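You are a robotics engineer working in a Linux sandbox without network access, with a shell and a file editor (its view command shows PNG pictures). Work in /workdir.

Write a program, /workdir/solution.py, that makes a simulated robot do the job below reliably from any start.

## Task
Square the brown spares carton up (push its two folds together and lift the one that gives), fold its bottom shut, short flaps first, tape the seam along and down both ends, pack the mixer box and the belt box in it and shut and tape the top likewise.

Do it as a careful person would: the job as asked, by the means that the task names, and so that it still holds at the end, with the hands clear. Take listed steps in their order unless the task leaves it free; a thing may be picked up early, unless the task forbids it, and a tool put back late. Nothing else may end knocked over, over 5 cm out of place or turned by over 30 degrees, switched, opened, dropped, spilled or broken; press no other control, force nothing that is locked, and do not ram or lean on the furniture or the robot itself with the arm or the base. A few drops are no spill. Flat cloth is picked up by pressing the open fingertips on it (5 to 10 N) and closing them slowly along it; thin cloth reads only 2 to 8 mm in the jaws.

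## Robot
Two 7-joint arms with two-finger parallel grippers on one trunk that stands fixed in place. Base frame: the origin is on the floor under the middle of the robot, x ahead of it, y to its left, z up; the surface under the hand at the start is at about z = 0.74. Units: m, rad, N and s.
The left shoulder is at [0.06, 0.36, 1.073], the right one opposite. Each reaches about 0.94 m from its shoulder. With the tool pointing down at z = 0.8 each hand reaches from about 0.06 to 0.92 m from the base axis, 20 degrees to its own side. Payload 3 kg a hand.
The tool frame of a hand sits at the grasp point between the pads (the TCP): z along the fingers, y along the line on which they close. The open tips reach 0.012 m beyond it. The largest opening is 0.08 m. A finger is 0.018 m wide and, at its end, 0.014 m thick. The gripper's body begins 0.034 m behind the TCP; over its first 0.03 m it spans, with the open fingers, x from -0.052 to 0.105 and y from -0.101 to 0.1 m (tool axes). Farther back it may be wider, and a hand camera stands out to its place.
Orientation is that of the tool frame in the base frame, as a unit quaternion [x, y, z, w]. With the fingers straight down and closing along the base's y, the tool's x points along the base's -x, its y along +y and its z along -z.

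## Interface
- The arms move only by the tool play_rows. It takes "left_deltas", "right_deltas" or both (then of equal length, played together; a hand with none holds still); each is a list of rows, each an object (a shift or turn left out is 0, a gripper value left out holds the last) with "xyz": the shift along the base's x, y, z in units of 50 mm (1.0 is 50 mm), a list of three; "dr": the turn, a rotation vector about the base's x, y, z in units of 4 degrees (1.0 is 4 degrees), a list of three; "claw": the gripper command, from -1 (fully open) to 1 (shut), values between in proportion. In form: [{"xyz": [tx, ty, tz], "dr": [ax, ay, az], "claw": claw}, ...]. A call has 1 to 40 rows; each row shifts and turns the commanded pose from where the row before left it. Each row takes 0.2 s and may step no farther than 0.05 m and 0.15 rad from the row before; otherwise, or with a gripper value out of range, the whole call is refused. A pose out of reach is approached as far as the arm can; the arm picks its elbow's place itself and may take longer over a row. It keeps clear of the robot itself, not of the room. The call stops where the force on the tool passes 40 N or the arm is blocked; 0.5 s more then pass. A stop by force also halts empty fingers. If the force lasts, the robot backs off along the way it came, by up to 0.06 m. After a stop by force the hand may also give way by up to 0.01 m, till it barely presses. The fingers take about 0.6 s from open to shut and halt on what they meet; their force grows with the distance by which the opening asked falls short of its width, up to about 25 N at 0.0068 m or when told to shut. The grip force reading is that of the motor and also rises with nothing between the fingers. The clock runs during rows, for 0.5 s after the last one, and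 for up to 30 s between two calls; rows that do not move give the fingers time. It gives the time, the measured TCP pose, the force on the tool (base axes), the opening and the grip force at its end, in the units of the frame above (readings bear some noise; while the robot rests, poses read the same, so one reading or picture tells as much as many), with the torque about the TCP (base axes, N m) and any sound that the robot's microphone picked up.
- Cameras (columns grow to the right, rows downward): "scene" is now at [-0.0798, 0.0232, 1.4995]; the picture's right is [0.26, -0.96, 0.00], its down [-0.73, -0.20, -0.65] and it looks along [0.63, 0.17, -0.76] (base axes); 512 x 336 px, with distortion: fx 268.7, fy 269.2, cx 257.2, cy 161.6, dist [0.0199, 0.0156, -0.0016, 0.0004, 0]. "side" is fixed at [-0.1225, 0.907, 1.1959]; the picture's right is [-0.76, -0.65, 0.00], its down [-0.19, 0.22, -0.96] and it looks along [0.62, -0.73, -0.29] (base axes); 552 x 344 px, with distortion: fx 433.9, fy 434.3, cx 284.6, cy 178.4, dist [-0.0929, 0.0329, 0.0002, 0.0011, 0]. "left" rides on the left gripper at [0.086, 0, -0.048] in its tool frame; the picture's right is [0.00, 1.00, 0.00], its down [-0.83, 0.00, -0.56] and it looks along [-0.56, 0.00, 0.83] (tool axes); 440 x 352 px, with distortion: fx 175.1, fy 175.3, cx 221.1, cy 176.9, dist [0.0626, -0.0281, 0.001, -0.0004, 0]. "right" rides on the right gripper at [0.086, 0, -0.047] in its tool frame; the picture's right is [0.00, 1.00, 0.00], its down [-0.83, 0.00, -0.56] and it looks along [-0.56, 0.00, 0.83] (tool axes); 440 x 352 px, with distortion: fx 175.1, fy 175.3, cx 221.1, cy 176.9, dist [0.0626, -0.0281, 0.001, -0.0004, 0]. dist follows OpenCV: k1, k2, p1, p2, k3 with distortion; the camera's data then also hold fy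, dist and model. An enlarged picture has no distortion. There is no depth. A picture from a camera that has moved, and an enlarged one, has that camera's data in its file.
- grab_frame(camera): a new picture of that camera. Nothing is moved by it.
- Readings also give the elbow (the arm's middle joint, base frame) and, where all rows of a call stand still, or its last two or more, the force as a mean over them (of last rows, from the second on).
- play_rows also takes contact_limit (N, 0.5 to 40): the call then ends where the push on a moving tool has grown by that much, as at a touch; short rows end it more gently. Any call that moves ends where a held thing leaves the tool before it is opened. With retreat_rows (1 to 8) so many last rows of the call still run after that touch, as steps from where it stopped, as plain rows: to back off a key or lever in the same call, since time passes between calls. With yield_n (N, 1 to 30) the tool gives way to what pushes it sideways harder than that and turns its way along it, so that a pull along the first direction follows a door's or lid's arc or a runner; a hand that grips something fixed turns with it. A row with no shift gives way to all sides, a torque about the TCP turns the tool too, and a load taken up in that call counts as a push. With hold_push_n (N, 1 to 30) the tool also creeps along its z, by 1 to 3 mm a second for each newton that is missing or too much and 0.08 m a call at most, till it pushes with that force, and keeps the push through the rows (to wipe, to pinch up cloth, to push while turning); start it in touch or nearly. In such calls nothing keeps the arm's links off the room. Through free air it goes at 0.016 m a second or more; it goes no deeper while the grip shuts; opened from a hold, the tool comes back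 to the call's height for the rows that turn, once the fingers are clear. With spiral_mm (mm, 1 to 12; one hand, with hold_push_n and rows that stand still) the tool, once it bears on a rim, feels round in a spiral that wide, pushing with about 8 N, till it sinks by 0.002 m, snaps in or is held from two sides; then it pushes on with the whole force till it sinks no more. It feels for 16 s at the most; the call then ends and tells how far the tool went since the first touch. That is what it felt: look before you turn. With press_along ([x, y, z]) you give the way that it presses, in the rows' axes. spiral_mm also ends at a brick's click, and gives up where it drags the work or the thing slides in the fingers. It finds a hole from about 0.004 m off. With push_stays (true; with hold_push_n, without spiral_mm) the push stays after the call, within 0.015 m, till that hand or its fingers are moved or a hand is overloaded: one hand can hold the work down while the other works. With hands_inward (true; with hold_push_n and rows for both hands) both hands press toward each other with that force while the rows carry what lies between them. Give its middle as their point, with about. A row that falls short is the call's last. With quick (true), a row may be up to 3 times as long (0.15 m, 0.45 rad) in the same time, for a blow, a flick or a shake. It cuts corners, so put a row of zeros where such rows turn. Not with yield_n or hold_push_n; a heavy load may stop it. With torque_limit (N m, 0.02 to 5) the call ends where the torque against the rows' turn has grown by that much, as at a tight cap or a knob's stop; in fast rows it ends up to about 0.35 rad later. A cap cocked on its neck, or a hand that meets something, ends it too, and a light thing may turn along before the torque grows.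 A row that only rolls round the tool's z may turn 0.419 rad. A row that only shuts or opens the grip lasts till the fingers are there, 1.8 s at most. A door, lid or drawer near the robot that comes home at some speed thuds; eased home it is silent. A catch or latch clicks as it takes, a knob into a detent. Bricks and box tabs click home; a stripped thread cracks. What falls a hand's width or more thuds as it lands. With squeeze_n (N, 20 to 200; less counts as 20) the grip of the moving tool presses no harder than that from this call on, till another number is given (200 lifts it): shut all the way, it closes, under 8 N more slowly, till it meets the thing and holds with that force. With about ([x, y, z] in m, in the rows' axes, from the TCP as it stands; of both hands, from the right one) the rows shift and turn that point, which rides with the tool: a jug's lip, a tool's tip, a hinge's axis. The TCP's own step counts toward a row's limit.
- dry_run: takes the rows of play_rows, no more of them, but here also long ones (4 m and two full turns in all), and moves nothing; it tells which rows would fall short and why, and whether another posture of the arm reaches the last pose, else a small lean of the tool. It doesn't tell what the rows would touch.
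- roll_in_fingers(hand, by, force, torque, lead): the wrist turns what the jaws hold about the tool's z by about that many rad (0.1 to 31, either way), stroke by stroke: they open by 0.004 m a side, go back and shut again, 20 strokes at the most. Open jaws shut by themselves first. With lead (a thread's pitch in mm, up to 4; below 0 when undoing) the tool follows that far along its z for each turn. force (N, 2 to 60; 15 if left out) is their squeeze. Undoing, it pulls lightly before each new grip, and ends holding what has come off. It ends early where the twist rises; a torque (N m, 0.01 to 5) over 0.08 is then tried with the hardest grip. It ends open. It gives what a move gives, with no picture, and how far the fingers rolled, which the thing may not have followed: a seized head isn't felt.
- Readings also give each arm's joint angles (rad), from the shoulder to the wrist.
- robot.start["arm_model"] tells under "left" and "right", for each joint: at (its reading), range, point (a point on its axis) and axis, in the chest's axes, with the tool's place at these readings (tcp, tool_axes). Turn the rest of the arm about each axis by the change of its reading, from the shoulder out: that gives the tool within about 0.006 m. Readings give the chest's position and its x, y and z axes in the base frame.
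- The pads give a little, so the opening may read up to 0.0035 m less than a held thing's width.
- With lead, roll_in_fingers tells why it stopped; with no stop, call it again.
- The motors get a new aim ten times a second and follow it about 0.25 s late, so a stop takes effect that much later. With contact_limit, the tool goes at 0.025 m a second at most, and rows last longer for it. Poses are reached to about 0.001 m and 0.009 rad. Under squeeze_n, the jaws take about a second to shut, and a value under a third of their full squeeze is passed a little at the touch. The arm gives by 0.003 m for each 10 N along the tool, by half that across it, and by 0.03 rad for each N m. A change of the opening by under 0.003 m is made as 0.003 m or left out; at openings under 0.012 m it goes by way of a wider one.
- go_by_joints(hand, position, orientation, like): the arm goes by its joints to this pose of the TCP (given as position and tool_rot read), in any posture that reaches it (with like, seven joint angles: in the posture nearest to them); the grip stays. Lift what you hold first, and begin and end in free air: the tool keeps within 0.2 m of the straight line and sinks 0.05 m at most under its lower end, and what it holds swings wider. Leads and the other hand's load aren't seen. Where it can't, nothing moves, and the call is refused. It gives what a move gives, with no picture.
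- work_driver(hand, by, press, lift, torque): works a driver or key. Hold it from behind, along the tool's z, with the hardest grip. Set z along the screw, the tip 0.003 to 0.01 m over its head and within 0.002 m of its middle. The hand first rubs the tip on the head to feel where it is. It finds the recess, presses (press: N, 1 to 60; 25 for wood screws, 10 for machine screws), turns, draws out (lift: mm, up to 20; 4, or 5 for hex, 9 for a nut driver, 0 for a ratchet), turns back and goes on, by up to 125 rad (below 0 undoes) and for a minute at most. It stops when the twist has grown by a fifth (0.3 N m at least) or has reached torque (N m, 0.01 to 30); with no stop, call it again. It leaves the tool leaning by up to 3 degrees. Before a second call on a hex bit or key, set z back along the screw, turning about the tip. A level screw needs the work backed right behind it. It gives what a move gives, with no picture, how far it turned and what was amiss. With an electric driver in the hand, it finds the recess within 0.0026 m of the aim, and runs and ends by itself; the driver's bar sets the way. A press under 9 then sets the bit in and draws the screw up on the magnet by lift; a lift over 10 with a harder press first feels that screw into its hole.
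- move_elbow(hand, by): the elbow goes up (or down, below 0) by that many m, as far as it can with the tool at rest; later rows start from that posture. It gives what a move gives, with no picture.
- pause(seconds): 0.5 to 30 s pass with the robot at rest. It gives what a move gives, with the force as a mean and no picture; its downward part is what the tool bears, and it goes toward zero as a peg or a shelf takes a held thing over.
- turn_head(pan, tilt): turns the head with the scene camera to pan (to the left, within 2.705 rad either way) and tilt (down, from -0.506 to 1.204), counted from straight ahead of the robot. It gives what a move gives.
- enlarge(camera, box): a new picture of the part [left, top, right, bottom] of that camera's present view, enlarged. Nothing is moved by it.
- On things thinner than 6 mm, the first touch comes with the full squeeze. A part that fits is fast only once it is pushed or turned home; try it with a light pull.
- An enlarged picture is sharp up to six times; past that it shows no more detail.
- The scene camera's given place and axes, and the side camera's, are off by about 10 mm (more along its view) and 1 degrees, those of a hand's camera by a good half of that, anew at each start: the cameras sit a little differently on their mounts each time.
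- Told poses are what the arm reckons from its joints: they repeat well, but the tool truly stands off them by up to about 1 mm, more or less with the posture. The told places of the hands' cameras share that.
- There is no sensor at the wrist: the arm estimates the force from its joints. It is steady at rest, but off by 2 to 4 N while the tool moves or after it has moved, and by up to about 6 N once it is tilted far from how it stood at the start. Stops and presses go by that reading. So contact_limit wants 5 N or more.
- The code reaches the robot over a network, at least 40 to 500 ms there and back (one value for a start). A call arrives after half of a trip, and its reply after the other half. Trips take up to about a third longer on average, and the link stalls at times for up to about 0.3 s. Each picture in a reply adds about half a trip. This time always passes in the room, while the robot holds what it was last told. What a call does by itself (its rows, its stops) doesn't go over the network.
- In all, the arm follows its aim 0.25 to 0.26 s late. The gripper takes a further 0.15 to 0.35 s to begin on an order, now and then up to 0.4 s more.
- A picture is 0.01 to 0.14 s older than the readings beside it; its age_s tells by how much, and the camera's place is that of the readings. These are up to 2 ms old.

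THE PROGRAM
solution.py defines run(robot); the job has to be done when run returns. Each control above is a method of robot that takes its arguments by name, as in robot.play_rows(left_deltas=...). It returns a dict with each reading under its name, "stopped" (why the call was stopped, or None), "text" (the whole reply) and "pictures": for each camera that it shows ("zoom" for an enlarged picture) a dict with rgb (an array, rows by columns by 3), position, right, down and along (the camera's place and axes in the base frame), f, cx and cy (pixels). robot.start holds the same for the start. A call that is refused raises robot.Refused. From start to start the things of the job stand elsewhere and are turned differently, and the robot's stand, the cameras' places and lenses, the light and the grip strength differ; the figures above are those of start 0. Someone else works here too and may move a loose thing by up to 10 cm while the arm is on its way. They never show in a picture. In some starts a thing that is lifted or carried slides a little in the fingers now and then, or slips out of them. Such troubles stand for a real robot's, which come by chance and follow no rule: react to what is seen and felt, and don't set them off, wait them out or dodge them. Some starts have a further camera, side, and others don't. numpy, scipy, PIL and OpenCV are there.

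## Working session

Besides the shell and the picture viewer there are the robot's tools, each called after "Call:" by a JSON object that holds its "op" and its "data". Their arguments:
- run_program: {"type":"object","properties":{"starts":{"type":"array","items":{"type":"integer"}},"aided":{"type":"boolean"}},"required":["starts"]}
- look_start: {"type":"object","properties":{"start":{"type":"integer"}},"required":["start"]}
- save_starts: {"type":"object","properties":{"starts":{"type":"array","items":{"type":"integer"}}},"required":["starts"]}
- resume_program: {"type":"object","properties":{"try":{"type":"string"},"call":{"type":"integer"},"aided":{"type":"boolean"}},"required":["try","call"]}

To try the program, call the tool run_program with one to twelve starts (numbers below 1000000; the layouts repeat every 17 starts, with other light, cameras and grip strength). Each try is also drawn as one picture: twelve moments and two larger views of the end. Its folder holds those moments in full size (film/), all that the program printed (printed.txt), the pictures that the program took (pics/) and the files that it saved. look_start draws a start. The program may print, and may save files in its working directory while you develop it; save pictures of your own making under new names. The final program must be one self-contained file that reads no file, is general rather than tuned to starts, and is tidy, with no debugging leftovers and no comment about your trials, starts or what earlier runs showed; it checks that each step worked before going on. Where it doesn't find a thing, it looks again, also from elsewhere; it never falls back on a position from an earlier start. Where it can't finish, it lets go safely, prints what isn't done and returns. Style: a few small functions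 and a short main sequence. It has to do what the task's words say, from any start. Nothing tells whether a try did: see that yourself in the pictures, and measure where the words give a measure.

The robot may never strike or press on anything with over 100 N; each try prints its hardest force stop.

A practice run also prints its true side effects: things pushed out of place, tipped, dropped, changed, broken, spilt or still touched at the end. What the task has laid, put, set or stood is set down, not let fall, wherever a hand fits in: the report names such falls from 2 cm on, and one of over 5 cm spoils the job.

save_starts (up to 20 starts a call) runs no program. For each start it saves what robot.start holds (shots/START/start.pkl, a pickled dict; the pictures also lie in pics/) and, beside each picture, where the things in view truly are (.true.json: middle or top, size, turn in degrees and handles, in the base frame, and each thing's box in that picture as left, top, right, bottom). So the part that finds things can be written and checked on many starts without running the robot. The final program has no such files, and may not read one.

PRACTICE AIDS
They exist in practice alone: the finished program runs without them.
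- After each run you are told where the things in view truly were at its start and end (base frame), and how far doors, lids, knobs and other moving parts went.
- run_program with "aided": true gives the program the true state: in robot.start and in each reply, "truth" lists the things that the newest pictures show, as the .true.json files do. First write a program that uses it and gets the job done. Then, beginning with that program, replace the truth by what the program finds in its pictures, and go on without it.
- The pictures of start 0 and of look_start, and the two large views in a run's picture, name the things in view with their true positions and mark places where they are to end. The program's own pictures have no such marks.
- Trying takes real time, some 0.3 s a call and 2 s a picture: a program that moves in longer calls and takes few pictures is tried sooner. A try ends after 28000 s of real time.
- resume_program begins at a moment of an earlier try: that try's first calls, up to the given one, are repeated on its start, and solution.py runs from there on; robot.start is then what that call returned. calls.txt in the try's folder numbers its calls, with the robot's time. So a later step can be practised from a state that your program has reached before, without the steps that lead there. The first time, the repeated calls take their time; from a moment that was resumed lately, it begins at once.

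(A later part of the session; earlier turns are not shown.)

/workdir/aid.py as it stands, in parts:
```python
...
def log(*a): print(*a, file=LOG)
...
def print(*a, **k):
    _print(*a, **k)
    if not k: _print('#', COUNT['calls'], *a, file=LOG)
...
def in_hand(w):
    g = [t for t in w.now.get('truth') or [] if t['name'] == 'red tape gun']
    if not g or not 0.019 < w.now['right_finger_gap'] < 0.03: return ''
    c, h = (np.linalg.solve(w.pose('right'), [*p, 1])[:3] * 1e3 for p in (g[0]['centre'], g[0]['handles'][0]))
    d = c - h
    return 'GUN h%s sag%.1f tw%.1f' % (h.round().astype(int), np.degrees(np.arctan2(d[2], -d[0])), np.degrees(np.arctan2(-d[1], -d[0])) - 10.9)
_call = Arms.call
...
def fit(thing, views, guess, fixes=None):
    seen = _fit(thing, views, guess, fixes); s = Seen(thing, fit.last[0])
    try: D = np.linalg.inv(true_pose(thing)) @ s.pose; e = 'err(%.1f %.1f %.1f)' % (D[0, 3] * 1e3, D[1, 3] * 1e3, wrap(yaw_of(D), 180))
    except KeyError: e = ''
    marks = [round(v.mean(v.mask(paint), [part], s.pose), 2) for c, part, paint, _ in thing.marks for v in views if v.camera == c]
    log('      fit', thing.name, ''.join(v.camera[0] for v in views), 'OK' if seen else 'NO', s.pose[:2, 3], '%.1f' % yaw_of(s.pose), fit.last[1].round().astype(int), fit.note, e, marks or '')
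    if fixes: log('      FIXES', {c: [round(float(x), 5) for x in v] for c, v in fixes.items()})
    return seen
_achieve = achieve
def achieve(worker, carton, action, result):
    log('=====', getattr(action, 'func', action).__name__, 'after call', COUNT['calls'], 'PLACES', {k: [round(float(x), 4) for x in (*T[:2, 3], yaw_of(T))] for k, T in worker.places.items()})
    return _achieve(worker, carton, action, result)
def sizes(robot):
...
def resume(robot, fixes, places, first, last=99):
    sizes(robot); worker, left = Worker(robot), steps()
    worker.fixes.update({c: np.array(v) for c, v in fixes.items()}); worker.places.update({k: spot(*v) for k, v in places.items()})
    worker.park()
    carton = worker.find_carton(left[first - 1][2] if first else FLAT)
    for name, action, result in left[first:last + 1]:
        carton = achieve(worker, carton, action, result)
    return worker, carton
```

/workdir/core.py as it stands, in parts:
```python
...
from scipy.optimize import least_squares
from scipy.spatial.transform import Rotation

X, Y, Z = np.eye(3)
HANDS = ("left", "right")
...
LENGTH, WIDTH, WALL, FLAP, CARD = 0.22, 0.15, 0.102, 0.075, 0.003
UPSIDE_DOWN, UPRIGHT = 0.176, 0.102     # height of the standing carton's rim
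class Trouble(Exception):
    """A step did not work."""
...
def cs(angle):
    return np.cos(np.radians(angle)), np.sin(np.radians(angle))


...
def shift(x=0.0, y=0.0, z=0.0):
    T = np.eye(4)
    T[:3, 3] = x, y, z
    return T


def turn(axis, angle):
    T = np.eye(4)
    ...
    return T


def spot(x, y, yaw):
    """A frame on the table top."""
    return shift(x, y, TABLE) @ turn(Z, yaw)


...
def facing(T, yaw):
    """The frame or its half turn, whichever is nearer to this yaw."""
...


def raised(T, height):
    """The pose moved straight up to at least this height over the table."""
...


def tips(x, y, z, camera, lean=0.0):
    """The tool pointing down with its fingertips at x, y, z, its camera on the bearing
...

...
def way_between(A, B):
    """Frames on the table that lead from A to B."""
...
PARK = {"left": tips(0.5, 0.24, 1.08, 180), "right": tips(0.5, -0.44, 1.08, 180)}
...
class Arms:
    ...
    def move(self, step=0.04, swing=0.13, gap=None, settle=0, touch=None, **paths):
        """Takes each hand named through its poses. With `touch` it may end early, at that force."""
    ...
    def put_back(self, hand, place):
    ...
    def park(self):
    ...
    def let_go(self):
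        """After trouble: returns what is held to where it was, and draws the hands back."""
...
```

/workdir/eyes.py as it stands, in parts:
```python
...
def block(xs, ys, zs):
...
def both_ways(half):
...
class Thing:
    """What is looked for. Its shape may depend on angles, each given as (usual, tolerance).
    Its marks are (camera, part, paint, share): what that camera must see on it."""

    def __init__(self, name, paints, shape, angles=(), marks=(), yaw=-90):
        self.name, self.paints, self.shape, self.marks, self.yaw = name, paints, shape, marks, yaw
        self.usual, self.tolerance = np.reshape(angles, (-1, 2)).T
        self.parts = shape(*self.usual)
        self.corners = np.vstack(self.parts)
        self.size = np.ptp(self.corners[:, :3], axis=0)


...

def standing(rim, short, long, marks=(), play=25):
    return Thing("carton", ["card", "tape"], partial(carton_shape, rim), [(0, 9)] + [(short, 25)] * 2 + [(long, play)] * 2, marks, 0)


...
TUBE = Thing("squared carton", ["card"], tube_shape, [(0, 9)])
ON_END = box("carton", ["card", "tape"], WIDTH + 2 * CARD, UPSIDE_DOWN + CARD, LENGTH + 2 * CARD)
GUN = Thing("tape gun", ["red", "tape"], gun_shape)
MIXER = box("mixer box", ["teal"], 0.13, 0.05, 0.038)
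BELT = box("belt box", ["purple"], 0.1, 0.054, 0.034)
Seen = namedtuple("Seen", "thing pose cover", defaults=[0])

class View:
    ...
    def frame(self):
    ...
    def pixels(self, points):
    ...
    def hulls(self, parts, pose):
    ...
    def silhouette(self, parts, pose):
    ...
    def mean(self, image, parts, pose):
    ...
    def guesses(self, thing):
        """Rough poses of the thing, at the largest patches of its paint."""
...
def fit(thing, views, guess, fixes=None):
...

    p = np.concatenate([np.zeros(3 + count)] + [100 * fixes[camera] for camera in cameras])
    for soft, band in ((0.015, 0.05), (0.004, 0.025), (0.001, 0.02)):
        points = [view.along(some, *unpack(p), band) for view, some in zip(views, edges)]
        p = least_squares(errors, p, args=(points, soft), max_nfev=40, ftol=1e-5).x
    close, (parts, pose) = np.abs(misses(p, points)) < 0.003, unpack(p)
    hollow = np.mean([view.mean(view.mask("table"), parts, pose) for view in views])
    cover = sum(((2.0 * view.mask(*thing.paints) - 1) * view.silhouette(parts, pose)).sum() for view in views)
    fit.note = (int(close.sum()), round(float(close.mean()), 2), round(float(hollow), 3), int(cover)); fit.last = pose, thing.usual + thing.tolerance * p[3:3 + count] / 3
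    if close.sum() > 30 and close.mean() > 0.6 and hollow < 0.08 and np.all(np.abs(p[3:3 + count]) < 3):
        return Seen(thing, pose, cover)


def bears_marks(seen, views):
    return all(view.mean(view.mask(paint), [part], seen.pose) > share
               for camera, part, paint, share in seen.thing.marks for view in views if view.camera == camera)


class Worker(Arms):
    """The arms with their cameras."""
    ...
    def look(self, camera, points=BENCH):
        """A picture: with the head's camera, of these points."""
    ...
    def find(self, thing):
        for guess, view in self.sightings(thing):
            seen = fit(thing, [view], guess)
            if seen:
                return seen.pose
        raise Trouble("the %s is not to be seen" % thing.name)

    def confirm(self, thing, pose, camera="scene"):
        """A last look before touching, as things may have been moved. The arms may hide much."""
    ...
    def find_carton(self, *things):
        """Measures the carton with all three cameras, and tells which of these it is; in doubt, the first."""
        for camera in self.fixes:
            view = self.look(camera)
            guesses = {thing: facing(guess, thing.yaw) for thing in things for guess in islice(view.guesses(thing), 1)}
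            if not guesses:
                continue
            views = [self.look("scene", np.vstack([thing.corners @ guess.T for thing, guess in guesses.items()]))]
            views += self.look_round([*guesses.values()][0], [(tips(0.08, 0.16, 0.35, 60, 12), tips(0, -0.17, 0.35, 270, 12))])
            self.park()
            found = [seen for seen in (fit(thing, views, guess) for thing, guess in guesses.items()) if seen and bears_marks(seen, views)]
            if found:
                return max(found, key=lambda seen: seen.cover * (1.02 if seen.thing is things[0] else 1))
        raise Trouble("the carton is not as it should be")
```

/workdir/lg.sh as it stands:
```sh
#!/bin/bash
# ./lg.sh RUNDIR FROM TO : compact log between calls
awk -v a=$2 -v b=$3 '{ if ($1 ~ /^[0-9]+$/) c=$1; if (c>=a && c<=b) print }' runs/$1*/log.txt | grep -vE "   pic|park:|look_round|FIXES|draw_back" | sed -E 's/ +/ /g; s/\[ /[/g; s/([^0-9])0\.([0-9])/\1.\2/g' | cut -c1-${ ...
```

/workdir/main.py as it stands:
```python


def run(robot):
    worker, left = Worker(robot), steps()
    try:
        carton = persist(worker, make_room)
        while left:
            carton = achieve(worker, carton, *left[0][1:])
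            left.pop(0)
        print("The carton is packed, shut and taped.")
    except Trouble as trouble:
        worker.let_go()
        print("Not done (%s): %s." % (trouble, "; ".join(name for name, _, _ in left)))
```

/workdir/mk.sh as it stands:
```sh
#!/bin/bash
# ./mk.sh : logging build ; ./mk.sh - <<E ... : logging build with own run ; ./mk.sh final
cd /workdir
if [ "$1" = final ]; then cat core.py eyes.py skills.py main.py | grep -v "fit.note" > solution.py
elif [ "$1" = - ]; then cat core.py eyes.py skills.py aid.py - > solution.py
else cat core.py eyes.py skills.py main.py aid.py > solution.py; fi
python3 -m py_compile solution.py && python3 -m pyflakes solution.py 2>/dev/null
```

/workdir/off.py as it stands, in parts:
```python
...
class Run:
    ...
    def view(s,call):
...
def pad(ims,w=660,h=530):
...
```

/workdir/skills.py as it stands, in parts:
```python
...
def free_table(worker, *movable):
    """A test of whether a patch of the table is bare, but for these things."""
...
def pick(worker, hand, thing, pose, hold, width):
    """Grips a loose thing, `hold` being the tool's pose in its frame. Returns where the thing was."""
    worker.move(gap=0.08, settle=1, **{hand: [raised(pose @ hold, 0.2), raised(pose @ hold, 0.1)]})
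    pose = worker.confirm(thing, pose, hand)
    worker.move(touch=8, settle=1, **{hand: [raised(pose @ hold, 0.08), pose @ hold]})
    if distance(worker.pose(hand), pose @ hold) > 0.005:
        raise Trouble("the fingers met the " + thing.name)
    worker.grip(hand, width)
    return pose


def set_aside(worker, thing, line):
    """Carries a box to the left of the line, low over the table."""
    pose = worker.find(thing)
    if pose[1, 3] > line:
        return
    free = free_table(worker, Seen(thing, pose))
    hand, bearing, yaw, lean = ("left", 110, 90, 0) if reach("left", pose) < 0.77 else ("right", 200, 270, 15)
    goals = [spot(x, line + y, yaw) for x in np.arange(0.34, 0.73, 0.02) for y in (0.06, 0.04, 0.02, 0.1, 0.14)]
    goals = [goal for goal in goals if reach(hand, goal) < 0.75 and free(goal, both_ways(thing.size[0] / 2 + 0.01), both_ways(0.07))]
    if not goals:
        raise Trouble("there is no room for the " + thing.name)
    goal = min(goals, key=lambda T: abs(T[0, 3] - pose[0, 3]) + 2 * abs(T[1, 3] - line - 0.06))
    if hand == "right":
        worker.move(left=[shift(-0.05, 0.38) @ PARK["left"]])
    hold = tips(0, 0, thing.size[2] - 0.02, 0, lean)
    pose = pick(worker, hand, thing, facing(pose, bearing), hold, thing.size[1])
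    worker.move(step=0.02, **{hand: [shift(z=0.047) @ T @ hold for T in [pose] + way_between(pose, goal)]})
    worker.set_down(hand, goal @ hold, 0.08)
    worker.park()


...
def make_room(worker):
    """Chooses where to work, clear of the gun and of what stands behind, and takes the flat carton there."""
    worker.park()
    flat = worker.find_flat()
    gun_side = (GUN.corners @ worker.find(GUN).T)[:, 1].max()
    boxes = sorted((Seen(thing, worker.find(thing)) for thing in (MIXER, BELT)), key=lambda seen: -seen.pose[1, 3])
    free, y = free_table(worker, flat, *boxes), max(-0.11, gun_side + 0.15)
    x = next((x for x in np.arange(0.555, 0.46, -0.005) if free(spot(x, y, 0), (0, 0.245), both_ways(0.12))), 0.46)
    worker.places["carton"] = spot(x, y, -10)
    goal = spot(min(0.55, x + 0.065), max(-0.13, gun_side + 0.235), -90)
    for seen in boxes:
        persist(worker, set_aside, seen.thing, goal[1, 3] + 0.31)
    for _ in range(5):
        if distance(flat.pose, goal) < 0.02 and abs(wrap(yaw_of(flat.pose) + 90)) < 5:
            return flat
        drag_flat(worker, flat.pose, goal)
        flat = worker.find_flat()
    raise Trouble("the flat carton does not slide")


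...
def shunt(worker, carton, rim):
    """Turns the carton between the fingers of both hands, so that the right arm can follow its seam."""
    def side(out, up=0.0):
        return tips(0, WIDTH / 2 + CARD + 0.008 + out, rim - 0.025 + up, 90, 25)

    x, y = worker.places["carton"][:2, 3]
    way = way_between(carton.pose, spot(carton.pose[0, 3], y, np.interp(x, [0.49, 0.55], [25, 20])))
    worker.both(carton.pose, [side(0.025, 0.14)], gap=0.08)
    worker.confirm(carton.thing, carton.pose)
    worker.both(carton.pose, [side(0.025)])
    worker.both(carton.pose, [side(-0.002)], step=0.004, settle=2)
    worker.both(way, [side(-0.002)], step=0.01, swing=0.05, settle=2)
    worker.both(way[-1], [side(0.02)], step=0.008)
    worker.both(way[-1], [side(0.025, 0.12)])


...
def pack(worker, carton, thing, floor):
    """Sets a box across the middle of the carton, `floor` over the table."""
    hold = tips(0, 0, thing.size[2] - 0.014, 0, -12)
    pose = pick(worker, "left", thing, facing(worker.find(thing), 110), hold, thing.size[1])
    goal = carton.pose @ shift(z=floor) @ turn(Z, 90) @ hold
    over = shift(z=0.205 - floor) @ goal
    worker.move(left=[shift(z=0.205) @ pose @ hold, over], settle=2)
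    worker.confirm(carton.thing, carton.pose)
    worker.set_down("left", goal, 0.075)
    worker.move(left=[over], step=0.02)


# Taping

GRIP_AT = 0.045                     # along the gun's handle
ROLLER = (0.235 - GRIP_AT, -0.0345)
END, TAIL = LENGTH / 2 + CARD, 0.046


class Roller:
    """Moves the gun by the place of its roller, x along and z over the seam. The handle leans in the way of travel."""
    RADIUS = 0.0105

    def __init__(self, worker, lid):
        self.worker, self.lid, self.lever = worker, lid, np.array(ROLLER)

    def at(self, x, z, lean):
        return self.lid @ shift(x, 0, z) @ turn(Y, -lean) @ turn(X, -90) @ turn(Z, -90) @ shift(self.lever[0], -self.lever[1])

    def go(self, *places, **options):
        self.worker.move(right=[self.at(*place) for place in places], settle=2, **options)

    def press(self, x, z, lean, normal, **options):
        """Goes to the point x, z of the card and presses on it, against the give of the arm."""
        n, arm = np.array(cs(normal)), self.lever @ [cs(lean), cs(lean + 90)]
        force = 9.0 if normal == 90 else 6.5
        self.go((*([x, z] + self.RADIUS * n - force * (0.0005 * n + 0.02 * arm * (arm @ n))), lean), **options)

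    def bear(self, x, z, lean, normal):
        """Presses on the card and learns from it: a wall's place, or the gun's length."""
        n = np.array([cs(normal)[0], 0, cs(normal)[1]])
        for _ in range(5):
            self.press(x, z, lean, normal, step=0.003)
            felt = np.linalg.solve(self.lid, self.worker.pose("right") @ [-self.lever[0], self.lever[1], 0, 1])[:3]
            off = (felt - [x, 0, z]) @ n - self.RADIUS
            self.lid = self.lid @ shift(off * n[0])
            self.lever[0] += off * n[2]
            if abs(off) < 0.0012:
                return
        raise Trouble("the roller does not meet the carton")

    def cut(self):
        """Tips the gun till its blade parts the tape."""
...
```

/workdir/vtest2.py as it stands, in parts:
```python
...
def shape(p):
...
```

```bash
cd /workdir; ./lg.sh 052_start17 0 20; python3 mont.py 2 600 runs/052_start17/pics/*right*.png
```

```text
2 run:934 pause t356 | GUN h[45 1 0] sag-.2 tw-21.3 Bb=53 fbf=53 lbf=90 lw=87 [.572, -.129, .866] y20 t90 
3 run:936 t357 R[.488 -.31 .798] F[1 1 -3] g21.8 | GUN h[45 1 -1] sag.2 tw-21.3 Bb=53 fbf=53 lbf=90 lw=87 [.572, -.129, .866] y20 t90 
5 run:938 pause t360 | GUN h[45 0 0] sag.2 tw-22.0 Bb=53 fbf=53 lbf=90 lw=87 [.572, -.129, .866] y20 t90 
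6 run:938 pause t363 | GUN h[45 0 0] sag.2 tw-22.0 Bb=53 fbf=53 lbf=90 lw=87 [.572, -.129, .866] y20 t90 
7 run:938 pause t366 | GUN h[45 0 0] sag.2 tw-22.0 Bb=53 fbf=53 lbf=90 lw=87 [.572, -.129, .866] y20 t90 
9 run:940 t368 R[.487 -.31 1.068] F[2 -1 -5] g21.8 | GUN h[45 0 -5] sag5.6 tw-21.4 Bb=53 fbf=53 lbf=90 lw=87 [.572, -.129, .866] y20 t90 
10 run:941 pause t371 | GUN h[45 0 -5] sag5.1 tw-21.4 Bb=53 fbf=53 lbf=90 lw=87 [.572, -.129, .866] y20 t90 
# 11 28.0
```

View /workdir/pics/m.png

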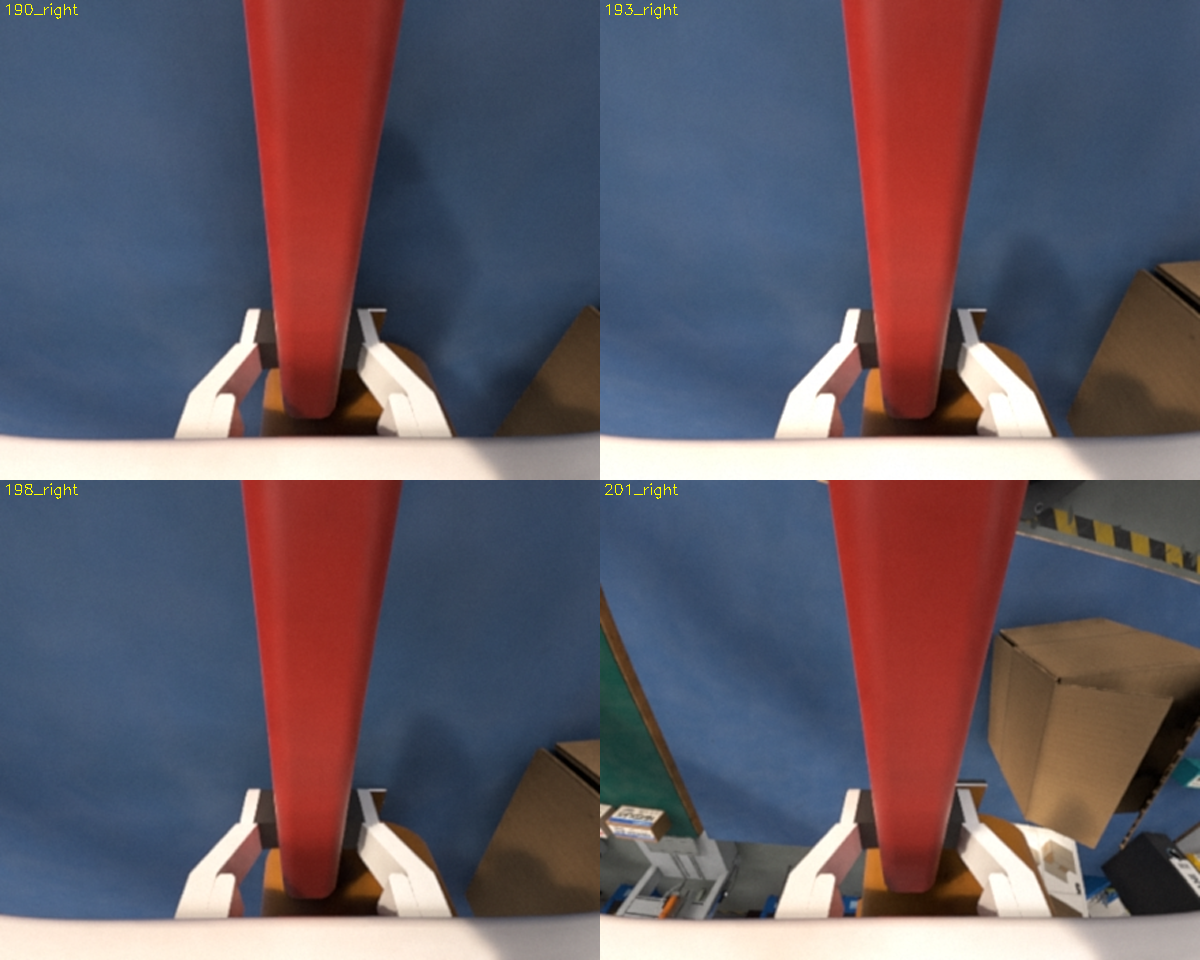

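```bash
cd /workdir
cat > t.py <<'E'
exec(open('off.py').read())
R=Run('050_start1'); P=spot(.542,-.111,20.7); top=UPSIDE_DOWN+CARD
for c in (167,169,170):
    v=R.view(c)
    for name,b in dict(seam=lambda ys: block(both_ways(END-.01),ys,[top]), near=lambda ys: block([-END],ys,[top-.03,top-.01]), far=lambda ys: block([END],ys,[top-.03,top-.01])).items():
        out=[]
        for ys in [(-.065,-.04),(-.008,.008),(.04,.065)]:
            m=v.silhouette([b(ys)],P)>0
            out.append((m.sum(),np.percentile(v.tint[m],[10,50,90],axis=0).T.round(2).tolist()))
        print(c,v.camera,v.paint.shape,name,*out)
v=R.view(169); im=cv2.resize(v.rgb[...,::-1],None,fx=4,fy=4,interpolation=cv2.INTER_CUBIC)
for h in v.hulls([block([END],(-.01,.01),[top-.03,top-.01]),block(both_ways(END-.01),(-.01,.01),[top])],P): cv2.polylines(im,[np.int32(h*4+1.5)],True,(0,255,0),1)
q=v.pixels([P@[END,0,top,1]])[0]*4; x,y=int(q[0]),int(q[1]); a=im[y-300:y+300,x-400:x+300]
v=R.view(167); im=cv2.resize(v.rgb[...,::-1],None,fx=2,fy=2,interpolation=cv2.INTER_CUBIC)
for h in v.hulls([block([-END],(-.01,.01),[top-.03,top-.01]),block(both_ways(END-.01),(-.01,.01),[top])],P): cv2.polylines(im,[np.int32(h*2+.5)],True,(0,255,0),1)
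cv2.imwrite('pics/m.png',np.hstack(pad([a,im],900,640)))
E
python3 t.py
```

```text
167 scene (333, 512) seam (np.int64(2351), [[0.51, 0.52, 0.52], [-0.66, -0.65, -0.65]]) (np.int64(1652), [[0.64, 0.68, 0.71], [-1.02, -0.89, -0.77]]) (np.int64(2615), [[0.51, 0.52, 0.53], [-0.67, -0.66, -0.65]])
167 scene (333, 512) near (np.int64(214), [[0.52, 0.53, 0.54], [-0.67, -0.66, -0.65]]) (np.int64(158), [[0.75, 0.75, 0.76], [-1.27, -1.25, -1.23]]) (np.int64(253), [[0.52, 0.53, 0.54], [-0.68, -0.67, -0.66]])
167 scene (333, 512) far (np.int64(221), [[0.5, 0.51, 0.52], [-0.66, -0.65, -0.64]]) (np.int64(150), [[0.71, 0.71, 0.72], [-1.05, -1.04, -1.02]]) (np.int64(243), [[0.51, 0.51, 0.52], [-0.66, -0.65, -0.64]])
169 left (351, 440) seam (np.int64(718), [[0.5, 0.51, 0.52], [-0.65, -0.64, -0.62]]) (np.int64(561), [[0.64, 0.7, 0.72], [-1.11, -1.01, -0.78]]) (np.int64(1037), [[0.5, 0.51, 0.52], [-0.66, -0.64, -0.63]])
169 left (351, 440) near (np.int64(70), [[0.51, 0.52, 0.61], [-0.75, -0.66, -0.64]]) (np.int64(53), [[0.57, 0.61, 0.62], [-0.76, -0.73, -0.7]]) (np.int64(82), [[0.49, 0.5, 0.51], [-0.64, -0.63, -0.61]])
169 left (351, 440) far (np.int64(60), [[0.34, 0.49, 0.52], [-0.61, -0.56, -0.27]]) (np.int64(42), [[0.67, 0.68, 0.71], [-0.86, -0.77, -0.75]]) (np.int64(82), [[0.49, 0.5, 0.51], [-0.63, -0.62, -0.6]])
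170 right (351, 440) seam (np.int64(1240), [[0.5, 0.51, 0.52], [-0.65, -0.64, -0.63]]) (np.int64(581), [[0.62, 0.68, 0.71], [-1.04, -0.9, -0.73]]) (np.int64(663), [[0.5, 0.51, 0.52], [-0.65, -0.64, -0.61]])
170 right (351, 440) near (np.int64(38), [[0.43, 0.47, 0.5], [-0.6, -0.57, -0.5]]) (np.int64(19), [[0.5, 0.66, 0.7], [-0.99, -0.85, -0.58]]) (np.int64(22), [[0.35, 0.41, 0.56], [-0.66, -0.48, -0.41]])
170 right (351, 440) far (np.int64(85), [[0.43, 0.5, 0.51], [-0.63, -0.6, -0.4]]) (np.int64(48), [[0.52, 0.63, 0.67], [-0.84, -0.75, -0.63]]) (np.int64(51), [[0.5, 0.57, 0.69], [-0.95, -0.71, -0.6]])
```

View /workdir/pics/m.png

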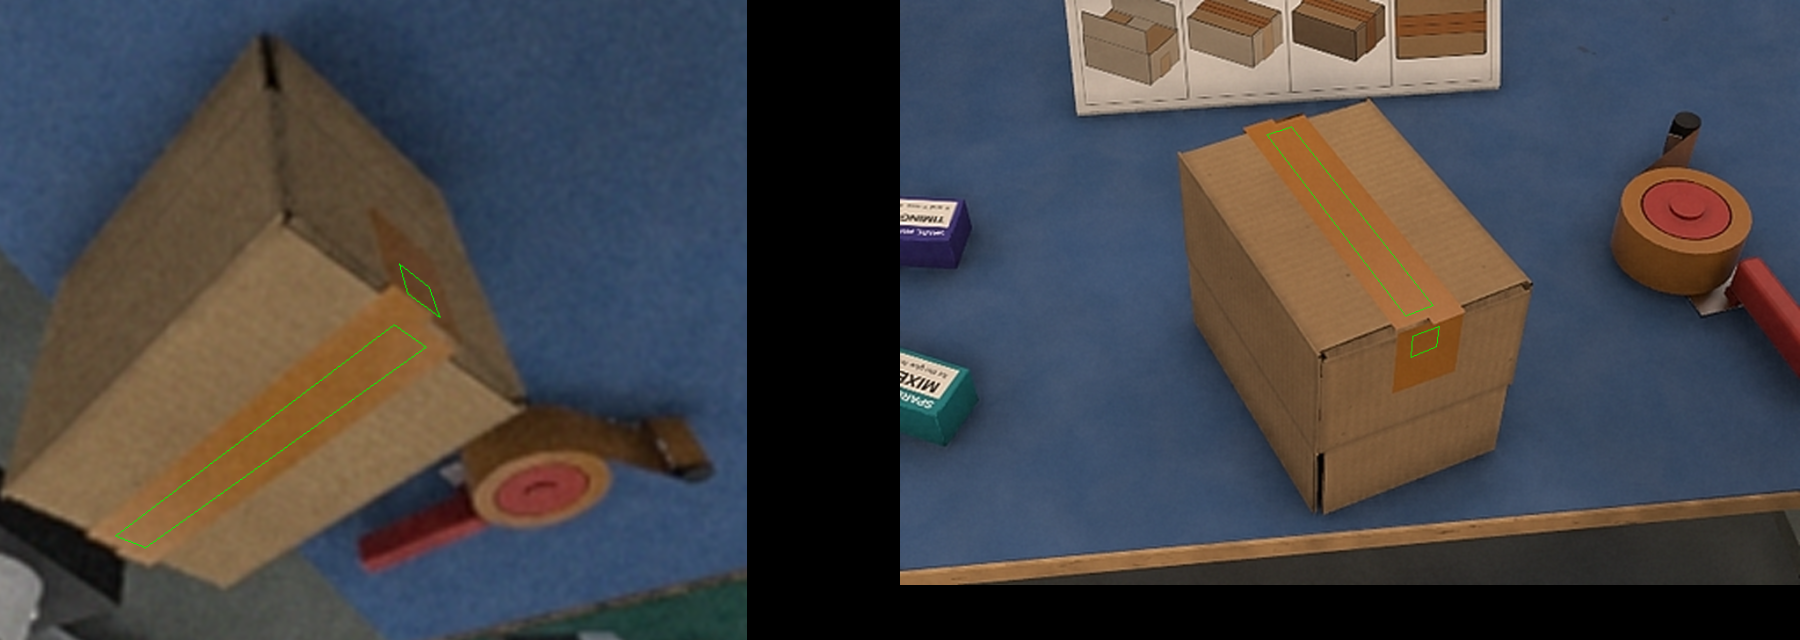

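```bash
cd /workdir; cp core.py eyes.py skills.py aid.py old/ 2>/dev/null; python3 - <<'E'
import re
def sub(path, pairs):
    s=open(path).read()
    for a,b in pairs:
        assert s.count(a)==1,(path,a,s.count(a))
        s=s.replace(a,b)
    open(path,'w').write(s)
sub('eyes.py',[
('''    """What is looked for. Its shape may depend on angles, each given as (usual, tolerance).
    Its marks are (camera, part, paint, share): what that camera must see on it."""

    def __init__(self, name, paints, shape, angles=(), marks=(), yaw=-90):
        self.name, self.paints, self.shape, self.marks, self.yaw = name, paints, shape, marks, yaw
''','''    """What is looked for. Its shape may depend on angles, each given as (usual, tolerance)."""

    def __init__(self, name, paints, shape, angles=(), yaw=-90):
        self.name, self.paints, self.shape, self.yaw = name, paints, shape, yaw
'''),
('def standing(rim, short, long, marks=(), play=25):','def standing(rim, short, long, play=25):'),
('[(long, play)] * 2, marks, 0)','[(long, play)] * 2, 0)'),
('Seen = namedtuple("Seen", "thing pose cover", defaults=[0])','Seen = namedtuple("Seen", "thing pose angles views cover outline")'),
('''    fit.note = (int(close.sum()), round(float(close.mean()), 2), round(float(hollow), 3), int(cover)); fit.last = pose, thing.usual + thing.tolerance * p[3:3 + count] / 3
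''','''    border = sum(cv2.morphologyEx(view.silhouette(parts, pose), cv2.MORPH_GRADIENT, np.ones((3, 3))).sum() for view in views)
    fit.note = (int(close.sum()), round(float(close.mean()), 2), round(float(hollow), 3), int(cover), round(float(4 * close.sum() / (border + 1)), 2)); fit.last = pose, thing.usual + thing.tolerance * p[3:3 + count] / 3
'''),
('''        return Seen(thing, pose, cover)


def bears_marks(seen, views):
    return all(view.mean(view.mask(paint), [part], seen.pose) > share
               for camera, part, paint, share in seen.thing.marks for view in views if view.camera == camera)
''','''        return Seen(thing, pose, thing.usual + thing.tolerance * p[3:3 + count] / 3, views, cover, 4 * close.sum() / border)


def showing(seen, cameras, part, paint):
    """The share of this part of a thing that has this paint. Tape is glossy, so it is judged against the card round it."""
    def mask(view):
        card = np.median(view.tint[view.silhouette(seen.thing.parts, seen.pose) > 0], axis=0)
        return np.uint8((view.tint - card) @ [1, -0.3] > 0.08) if paint == "tape" else view.mask(paint)

    return max(view.mean(mask(view), [part], seen.pose) for view in seen.views if view.camera in cameras)
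'''),
('''            if seen:
                return seen.pose
        raise Trouble("the %s is not to be seen" % thing.name)
''','''            if seen and seen.outline > 0.3:
                return seen
        raise Trouble("the %s is not to be seen" % thing.name)
'''),
('''            found = [seen for seen in (fit(thing, views, guess) for thing, guess in guesses.items()) if seen and bears_marks(seen, views)]
''','''            found = list(filter(None, (fit(thing, views, guess) for thing, guess in guesses.items())))
'''),
])
s=open('skills.py').read()
i=s.index('# Taping')
s=s[:i]+'''# Taping

GRIP_AT, HANDLE = 0.053, 0.022      # how far along the gun's handle it is held, and the handle's width
ROLLER = (0.235 - GRIP_AT, -0.0345)
END, TAIL = LENGTH / 2 + CARD, 0.046


def handle_in_hand(worker):
    """How the gun's handle lies in the right tool's frame, from its width in the hand camera's picture."""
    view, rows = worker.look("right"), np.arange(50, 210)
    patches = cv2.connectedComponents(cv2.morphologyEx(view.mask("red")[rows], cv2.MORPH_CLOSE, np.ones((3, 25))))[1]
    handle = patches == max(1, np.median(patches[:, int(view.middle[0])]))
    sides = [siegelslopes(side, rows) for side in (handle.argmax(1), handle.shape[1] - handle[:, ::-1].argmax(1))]
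    left, right = (slope * rows + offset for slope, offset in sides)
    if min(right - left) < 30 or handle.sum() < 0.8 * sum(right - left):
        raise Trouble("the gun is not in the hand")
    points = np.stack([(left + right) / 2 - view.middle[0], rows - view.middle[1], 0 * rows + view.f, (right - left) / HANDLE])
    x, _, z, _ = np.linalg.solve(worker.pose("right"), view.frame() @ (points / points[3]))
    slope, offset = np.polyfit(x, z, 1)
    return shift(z=offset) @ turn(Y, -np.degrees(np.arctan(slope)))


class Roller:
    """Moves the gun by the place of its roller, x along and z over the seam. The handle leans in the way of travel."""
    RADIUS = 0.0105

    def __init__(self, worker, lid, skew):
        self.worker, self.lid, self.skew, self.lever, self.slip = worker, lid, skew, np.array(ROLLER), np.eye(4)

    def in_tool(self):
        return self.slip @ shift(-self.lever[0], self.lever[1])

    def at(self, x, z, lean):
        roller = self.lid @ shift(x, 0, z) @ turn(Z, -self.skew) @ turn(Y, -lean) @ turn(X, -90) @ turn(Z, -90)
        return roller @ np.linalg.inv(self.in_tool())

    def place(self):
        return np.linalg.solve(self.lid, self.worker.pose("right") @ self.in_tool())[[0, 2], 3]

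    def go(self, *places, **options):
        self.worker.move(right=[self.at(*place) for place in places], settle=2, **options)

    def press(self, x, z, lean, normal, **options):
        """Goes to the point x, z of the card and presses on it, against the give of the arm."""
        n, arm = np.array(cs(normal)), self.lever @ [cs(lean), cs(lean + 90)]
        force = 9.0 if normal == 90 else 6.5
        self.go((*([x, z] + self.RADIUS * n - force * (0.0005 * n + 0.02 * arm * (arm @ n))), lean), **options)

    def bear(self, x, z, lean, normal):
        """Presses on the card and learns from it: a wall's place, or the gun's length."""
        n = np.array(cs(normal))
        for _ in range(4):
            self.press(x, z, lean, normal, step=0.003)
            off = (self.place() - [x, z]) @ n - self.RADIUS
            self.lid = self.lid @ shift(off * n[0])
            self.lever[0] += off * n[1]
            if abs(off) < 0.0012:
                return
        raise Trouble("the roller does not meet the carton")

    def catch(self):
        """Rolls up the far wall, starting anew and harder till the tape is heard to pay out."""
        self.worker.sounds = ""
        self.bear(END, -TAIL, -5, 0)
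        for deeper in (0, 0.002, 0.004, 0.006):
            self.press(END - deeper, -TAIL, -5, 0, step=0.003)
            self.press(END - deeper, 0.01 - TAIL, -5, 0, step=0.003)
            if "rip" in self.worker.sounds:
                return self.press(END - deeper, 0, -5, 0, step=0.004)
            self.go((END + 0.02, 0.01 - TAIL, -5), (END + 0.02, -TAIL, -5), step=0.008)
        raise Trouble("the tape does not catch")

    def cut(self):
        """Tips the gun till its blade parts the tape."""
        self.worker.sounds = ""
        for lean in range(46, 30, -3):
            c, s = cs(90 - lean)
            self.press(-END - max(0, 0.0255 * s - 0.013 * c - 0.012), -TAIL, lean, 180, swing=0.03)
            if "snap" in self.worker.sounds:
                break
        self.go((-END - 0.04, -TAIL, lean), step=0.005)

    def leave(self):
        x, z = self.place()
        back = self.lid @ shift(0.03 * np.sign(x) * (z < 0)) @ np.linalg.solve(self.lid, self.worker.aim["right"])
        self.worker.move(right=[back, shift(z=0.08 - min(z, 0.08)) @ back, self.at(np.clip(x, -0.05, 0.1), 0.1, 0)], step=0.03)


def run_tape(worker, roller):
    """The left hand holds the long flaps down while the gun runs up the far end, along the seam and down the near end."""
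    clamp, steady = roller.lid @ tips(-0.06, 0, 0, 180, 12), roller.lid @ tips(0.02, 0.06, 0, 90, 35)
    roller.go((END + 0.027, 0.1, 0), (END + 0.027, 0.02, 0))
    worker.move(left=[shift(z=0.06) @ PARK["left"], shift(z=0.122) @ clamp, shift(z=0.057) @ clamp], gap=0.065)
    worker.move(left=[shift(z=-0.005) @ clamp], step=0.008, settle=2)
    roller.go((END + 0.024, -TAIL, -5), step=0.02)
    roller.catch()
    roller.go((END - 0.001, 0.006, -5), (END - 0.005, 0.01, -5), (END - 0.013, 0.0095, -5), (END - 0.02, 0.007, -5), step=0.003)
    roller.bear(END - 0.023, 0, -5, 90)
    roller.press(0.07, 0, -5, 90, step=0.005)
    worker.move(left=[shift(z=0.062) @ clamp, shift(z=0.065) @ steady, shift(z=0.015) @ steady], step=0.03)
    worker.move(left=[shift(z=-0.002) @ steady], step=0.004, settle=2)
    roller.press(0.006 - END, 0, 0, 90, step=0.006)
    roller.go((-END - 0.004, 0.006, 15), (-END - 0.011, 0.001, 30), (-END - 0.0115, -0.006, 52), step=0.003, swing=0.04)
    roller.bear(-END, -0.012, 52, 180)
    roller.press(-END, -TAIL, 52, 180, step=0.004)
    roller.cut()


def tape_seam(worker, carton, rim):
    hold, roller = tips(GRIP_AT, 0, 0.015, 180), Roller(worker, carton.pose @ shift(z=rim + CARD), carton.angles[0])
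    home = worker.places.setdefault("gun", pick(worker, "right", GUN, worker.find(GUN).pose, hold, HANDLE))
    gripped, grasp = handle_in_hand(worker), worker.aim["right"]
    worker.move(right=[shift(z=z) @ grasp for z in np.cumsum(np.linspace(0.002, 0.0215 + 0.05 * rim, 20))])
    roller.go((0.05, 0.1, 0), step=0.02, swing=0.08)
    roller.slip = handle_in_hand(worker) @ np.linalg.inv(gripped)
    worker.confirm(carton.thing, carton.pose)
    try:
        run_tape(worker, roller)
    finally:
        roller.leave()
    worker.move(left=[shift(z=0.085) @ worker.aim["left"], PARK["left"]])
    worker.put_back("right", home @ hold)
    del worker.places["gun"]


# The job

Step = namedtuple("Step", "name action result marks", defaults=[()])   # marks: cameras, part, paint, least share


def persist(worker, action, *arguments):
    for tries_left in (2, 1, 0):
        try:
            return action(worker, *arguments)
        except Trouble as trouble:
            print("Trouble:", trouble)
            worker.let_go()
            if not tries_left:
                raise


def achieve(worker, carton, step):
    """Does the step till the carton is seen to be as it should."""
    for _ in range(4):
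        either = step.result, carton.thing
        try:
            step.action(worker, carton)
            worker.park()
        except Trouble as trouble:
            print("Trouble:", trouble)
            worker.let_go()
            either = either if step.marks else either[::-1]
        carton = persist(worker, Worker.find_carton, *either)
        if carton.thing is step.result and all(showing(carton, *mark) > share for *mark, share in step.marks):
            return carton
    raise Trouble("it keeps failing")


def shutting(end, rim, long):
    """The steps that shut one end, its long flaps standing at the angle `long`."""
    strip, top = both_ways(0.01), rim + CARD
    tape = [(["scene", *HANDS], block(both_ways(END - 0.01), strip, [top]), "tape", 0.8),
            (["scene"], block([-END], strip, [top - 0.03, top - 0.01]), "tape", 0.6),
            (["left"], block([END], strip, [top - 0.03, top - 0.01]), "tape", 0.4)]
    return [Step("fold the %s's short flaps" % end, partial(fold_short_flaps, rim=rim), standing(rim, 88, long)),
            Step("fold the %s's long flaps" % end, partial(fold_long_flaps, rim=rim), standing(rim, 88, 50)),
            Step("turn the carton for taping", partial(shunt, rim=rim), standing(rim, 88, 60, play=40)),
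            Step("tape the " + end, partial(tape_seam, rim=rim), standing(rim, 90, 90), tape)]


def packing(thing, floor):
    mark = HANDS, thing.corners @ (shift(z=floor) @ turn(Z, 90)).T, thing.paints[0], 0.05
    return Step("pack the " + thing.name, partial(pack, thing=thing, floor=floor), standing(UPRIGHT, 0, -58), [mark])


def steps():
    return [Step("square the carton up", square_up, TUBE),
            Step("stand it bottom up", partial(swing_up, yaw=-10, lean=0), standing(UPSIDE_DOWN, 0, 0)),
            *shutting("bottom", UPSIDE_DOWN, 0),
            Step("lay it on its end", lay_on_end, ON_END),
            Step("stand it upright", partial(swing_up, yaw=-100, lean=20), standing(UPRIGHT, 0, 0)),
            Step("spread the long flaps", spread_long_flaps, standing(UPRIGHT, 0, -58)),
            packing(MIXER, 2 * CARD),
            packing(BELT, 2 * CARD + MIXER.size[2]),
            *shutting("top", UPRIGHT, -58)]
'''
open('skills.py','w').write(s)
sub('skills.py',[
('[raised(pose @ hold, 0.2), raised(pose @ hold, 0.1)]','[raised(pose @ hold, 0.3), raised(pose @ hold, 0.1)]'),
('''    pose = worker.find(thing)
    if pose[1, 3] > line:
        return
    free = free_table(worker, Seen(thing, pose))
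''','''    seen = worker.find(thing)
    if seen.pose[1, 3] > line:
        return
    pose, free = seen.pose, free_table(worker, seen)
'''),
('worker.find(GUN).T)','worker.find(GUN).pose.T)'),
('sorted((Seen(thing, worker.find(thing)) for thing in (MIXER, BELT)), key','sorted(map(worker.find, (MIXER, BELT)), key'),
('facing(worker.find(thing), 110)','facing(worker.find(thing).pose, 110)'),
('''    way = way_between(carton.pose, spot(carton.pose[0, 3], y, np.interp(x, [0.49, 0.55], [25, 20])))
''','''    goal = spot(carton.pose[0, 3], y, np.interp(x, [0.49, 0.55], [25, 20]))
    way = way_between(carton.pose, goal @ turn(Z, 4)) + [goal]
'''),
])
sub('core.py',[('from scipy.spatial.transform import Rotation\n','from scipy.spatial.transform import Rotation\nfrom scipy.stats import siegelslopes\n')])
sub('main.py',[('achieve(worker, carton, *left[0][1:])','achieve(worker, carton, left[0])'),('"; ".join(name for name, _, _ in left)','"; ".join(step.name for step in left)')])
sub('aid.py',[
('s = Seen(thing, fit.last[0])','s = Seen(thing, fit.last[0], 0, 0, 0, 0)'),
("    marks = [round(v.mean(v.mask(paint), [part], s.pose), 2) for c, part, paint, _ in thing.marks for v in views if v.camera == c]\n",""),
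(", fit.note, e, marks or '')",", fit.note, e)"),
("def achieve(worker, carton, action, result):\n    log('=====', getattr(action, 'func', action).__name__,","""_showing, _handle = showing, handle_in_hand
def showing(*a):
    r = _showing(*a); log('      mark', a[1], a[3], round(r, 2)); return r
def handle_in_hand(w):
    H = _handle(w); log('      handle z %.1f sag %.1f grip %.0f' % (H[2, 3] * 1e3, np.degrees(np.arcsin(-H[2, 0])), w.now['right_finger_force'])); return H
def achieve(worker, carton, step):
    log('=====', step.name,"""),
("_achieve(worker, carton, action, result)","_achieve(worker, carton, step)"),
("left[first - 1][2]","left[first - 1].result"),
("    for name, action, result in left[first:last + 1]:\n        carton = achieve(worker, carton, action, result)","    for step in left[first:last + 1]:\n        carton = achieve(worker, carton, step)"),
("np.arctan2(-d[1], -d[0])) - 10.9)","np.arctan2(d[1], -d[0])) - 10.6)"),
])
E
cat > rs.sh <<'E'
#!/bin/bash
# ./rs.sh RUN FIRST [LAST] : build a resume program with the fixes and places of that run
cd /workdir; L=$(ls runs/$1*/log.txt | head -1)
F=$(grep FIXES $L | tail -1 | sed 's/.*FIXES //'); P=$(grep PLACES $L | head -1 | sed 's/.*PLACES //')
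./mk.sh - <<EE
def run(robot):
    log('FIXES', $F)
    try: resume(robot, $F, $P, $2, ${3:-99})
    except Trouble as t: print('GAVE UP', t)
EE
E
chmod +x rs.sh; ./rs.sh 050_start17 4 7; python3 -c "
import numpy as np
for rim in (.176,.102): print(np.cumsum(np.linspace(0.002, 0.0215 + 0.05 * rim, 20))[-1])"
```

```text
0.32299999999999995
0.286
```

```bash
cd /workdir; python3 - <<'E'
s=open('skills.py').read()
s=s.replace("[shift(z=z) @ grasp for z in np.cumsum(np.linspace(0.002, 0.0215 + 0.05 * rim, 20))]","[shift(z=(rim + 0.16) * k * k) @ grasp for k in np.linspace(0.05, 1, 20)]")
open('skills.py','w').write(s)
E
./rs.sh 050_start17 4 7
```

```text
(no output)
```

Call:
{"op": "resume_program", "data": {"try": "050_start17", "call": 133, "aided": true}}

```text
start 17: the program ran to its end; ended at 715 s after 191 calls; force stops 0; side effects: none; picture: runs/053_start17/film.png
truly, at the start (base frame, m): brown spares carton middle [0.586, -0.001, 0.742], turned -15.0 degrees; mixer box middle [0.657, 0.243, 0.759], turned -178.0 degrees; brown spares carton inside top [0.575, -0.044, 0.818], turned -15.0 degrees; belt box middle [0.441, 0.292, 0.757], turned 155.0 degrees; red tape gun middle [0.54, -0.276, 0.769], turned 8.0 degrees; brown spares carton left bottom flap middle [0.531, -0.074, 0.748], turned to 0.0 degrees (shut 90.0, open 0.0); brown spares carton front bottom flap middle [0.564, -0.087, 0.742], turned to 0.0 degrees (shut 90.0, open 0.0); brown spares carton left wall middle [0.553, 0.008, 0.748], turned to 2.0 degrees (shut 90.0, open 0.0); brown spares carton back bottom flap middle [0.708, -0.126, 0.751], turned to 0.0 degrees (shut 90.0, open 0.0); brown spares carton back wall middle [0.731, -0.04, 0.751],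 turned to 178.0 degrees (shut 90.0, open 0.0); brown spares carton left top flap middle [0.574, 0.09, 0.748], turned to 0.0 degrees (shut 90.0, open 0.0); brown spares carton front top flap middle [0.609, 0.085, 0.742], turned to 0.0 degrees (shut 90.0, open 0.0); brown spares carton back top flap middle [0.754, 0.046, 0.751], turned to 0.0 degrees (shut 90.0, open 0.0)
truly, at the end (base frame, m): brown spares carton middle [0.555, -0.135, 0.866], turned 20.0 degrees; mixer box middle [0.659, 0.397, 0.759], turned 90.0 degrees; brown spares carton inside top [0.53, -0.063, 0.911], turned 20.0 degrees; belt box middle [0.44, 0.397, 0.757], turned 90.0 degrees; brown spares carton back bottom flap middle [0.52, -0.017, 0.94], turned to 53.3 degrees (shut 90.0, open 0.0); brown spares carton back wall middle [0.51, 0.012, 0.866], turned to 92.6 degrees (shut 90.0, open 0.0); brown spares carton right bottom flap middle [0.602, -0.036, 0.913], turned to 90.0 degrees (shut 90.0, open 0.0); brown spares carton front bottom flap middle [0.545, -0.107, 0.94], turned to 53.3 degrees (shut 90.0, open 0.0); red tape gun middle [0.547, -0.278, 0.769], turned 12.0 degrees; brown spares carton right wall middle [0.638, -0.024, 0.866], turned to 87.4 degrees (shut 90.0, open 0.0); brown spares carton left bottom flap middle [0.464, -0.088, 0.913], turned to 90.0 degrees (shut 90.0, open 0.0); brown spares carton back top flap middle [0.51, 0.011, 0.778], turned to 1.3 degrees (shut 90.0, open 0.0); brown spares carton left wall middle [0.427, -0.099, 0.866], turned to 87.4 degrees (shut 90.0, open 0.0); brown spares carton right top flap middle [0.638, -0.025, 0.782], turned to -0.0 degrees (shut 90.0, open 0.0); brown spares carton front top flap middle [0.555, -0.135, 0.778],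 turned to 1.3 degrees (shut 90.0, open 0.0)
truly, parts that move: brown spares carton left bottom flap turns from 90 (shut) to 0 (open) degrees: 0 at the start, 0 to 152 on the way, 90 at the end; brown spares carton front bottom flap turns from 90 (shut) to 0 (open) degrees: 0 at the start, 0 to 90.3 on the way, 53.3 at the end; brown spares carton left wall turns from 90 (shut) to 0 (open) degrees: 2 at the start, 2 to 135 on the way, 87.4 at the end; brown spares carton back bottom flap turns from 90 (shut) to 0 (open) degrees: 0 at the start, -2.1 to 90.3 on the way, 53.3 at the end; brown spares carton back wall turns from 90 (shut) to 0 (open) degrees: 178 at the start, 45 to 178 on the way, 92.6 at the end; brown spares carton left top flap turns from 90 (shut) to 0 (open) degrees: 0 at the start, 0 to 0 on the way, -0 at the end; brown spares carton front top flap turns from 90 (shut) to 0 (open) degrees: 0 at the start, 0 to 2.8 on the way, 1.3 at the end; brown spares carton back top flap turns from 90 (shut) to 0 (open) degrees: 0 at the start, -0.3 to 1.5 on the way, 1.3 at the end
Trouble: the roller does not meet the carton
Trouble: the tape does not catch
Trouble: the roller does not meet the carton
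Trouble: the tape does not catch
GAVE UP it keeps failing
```

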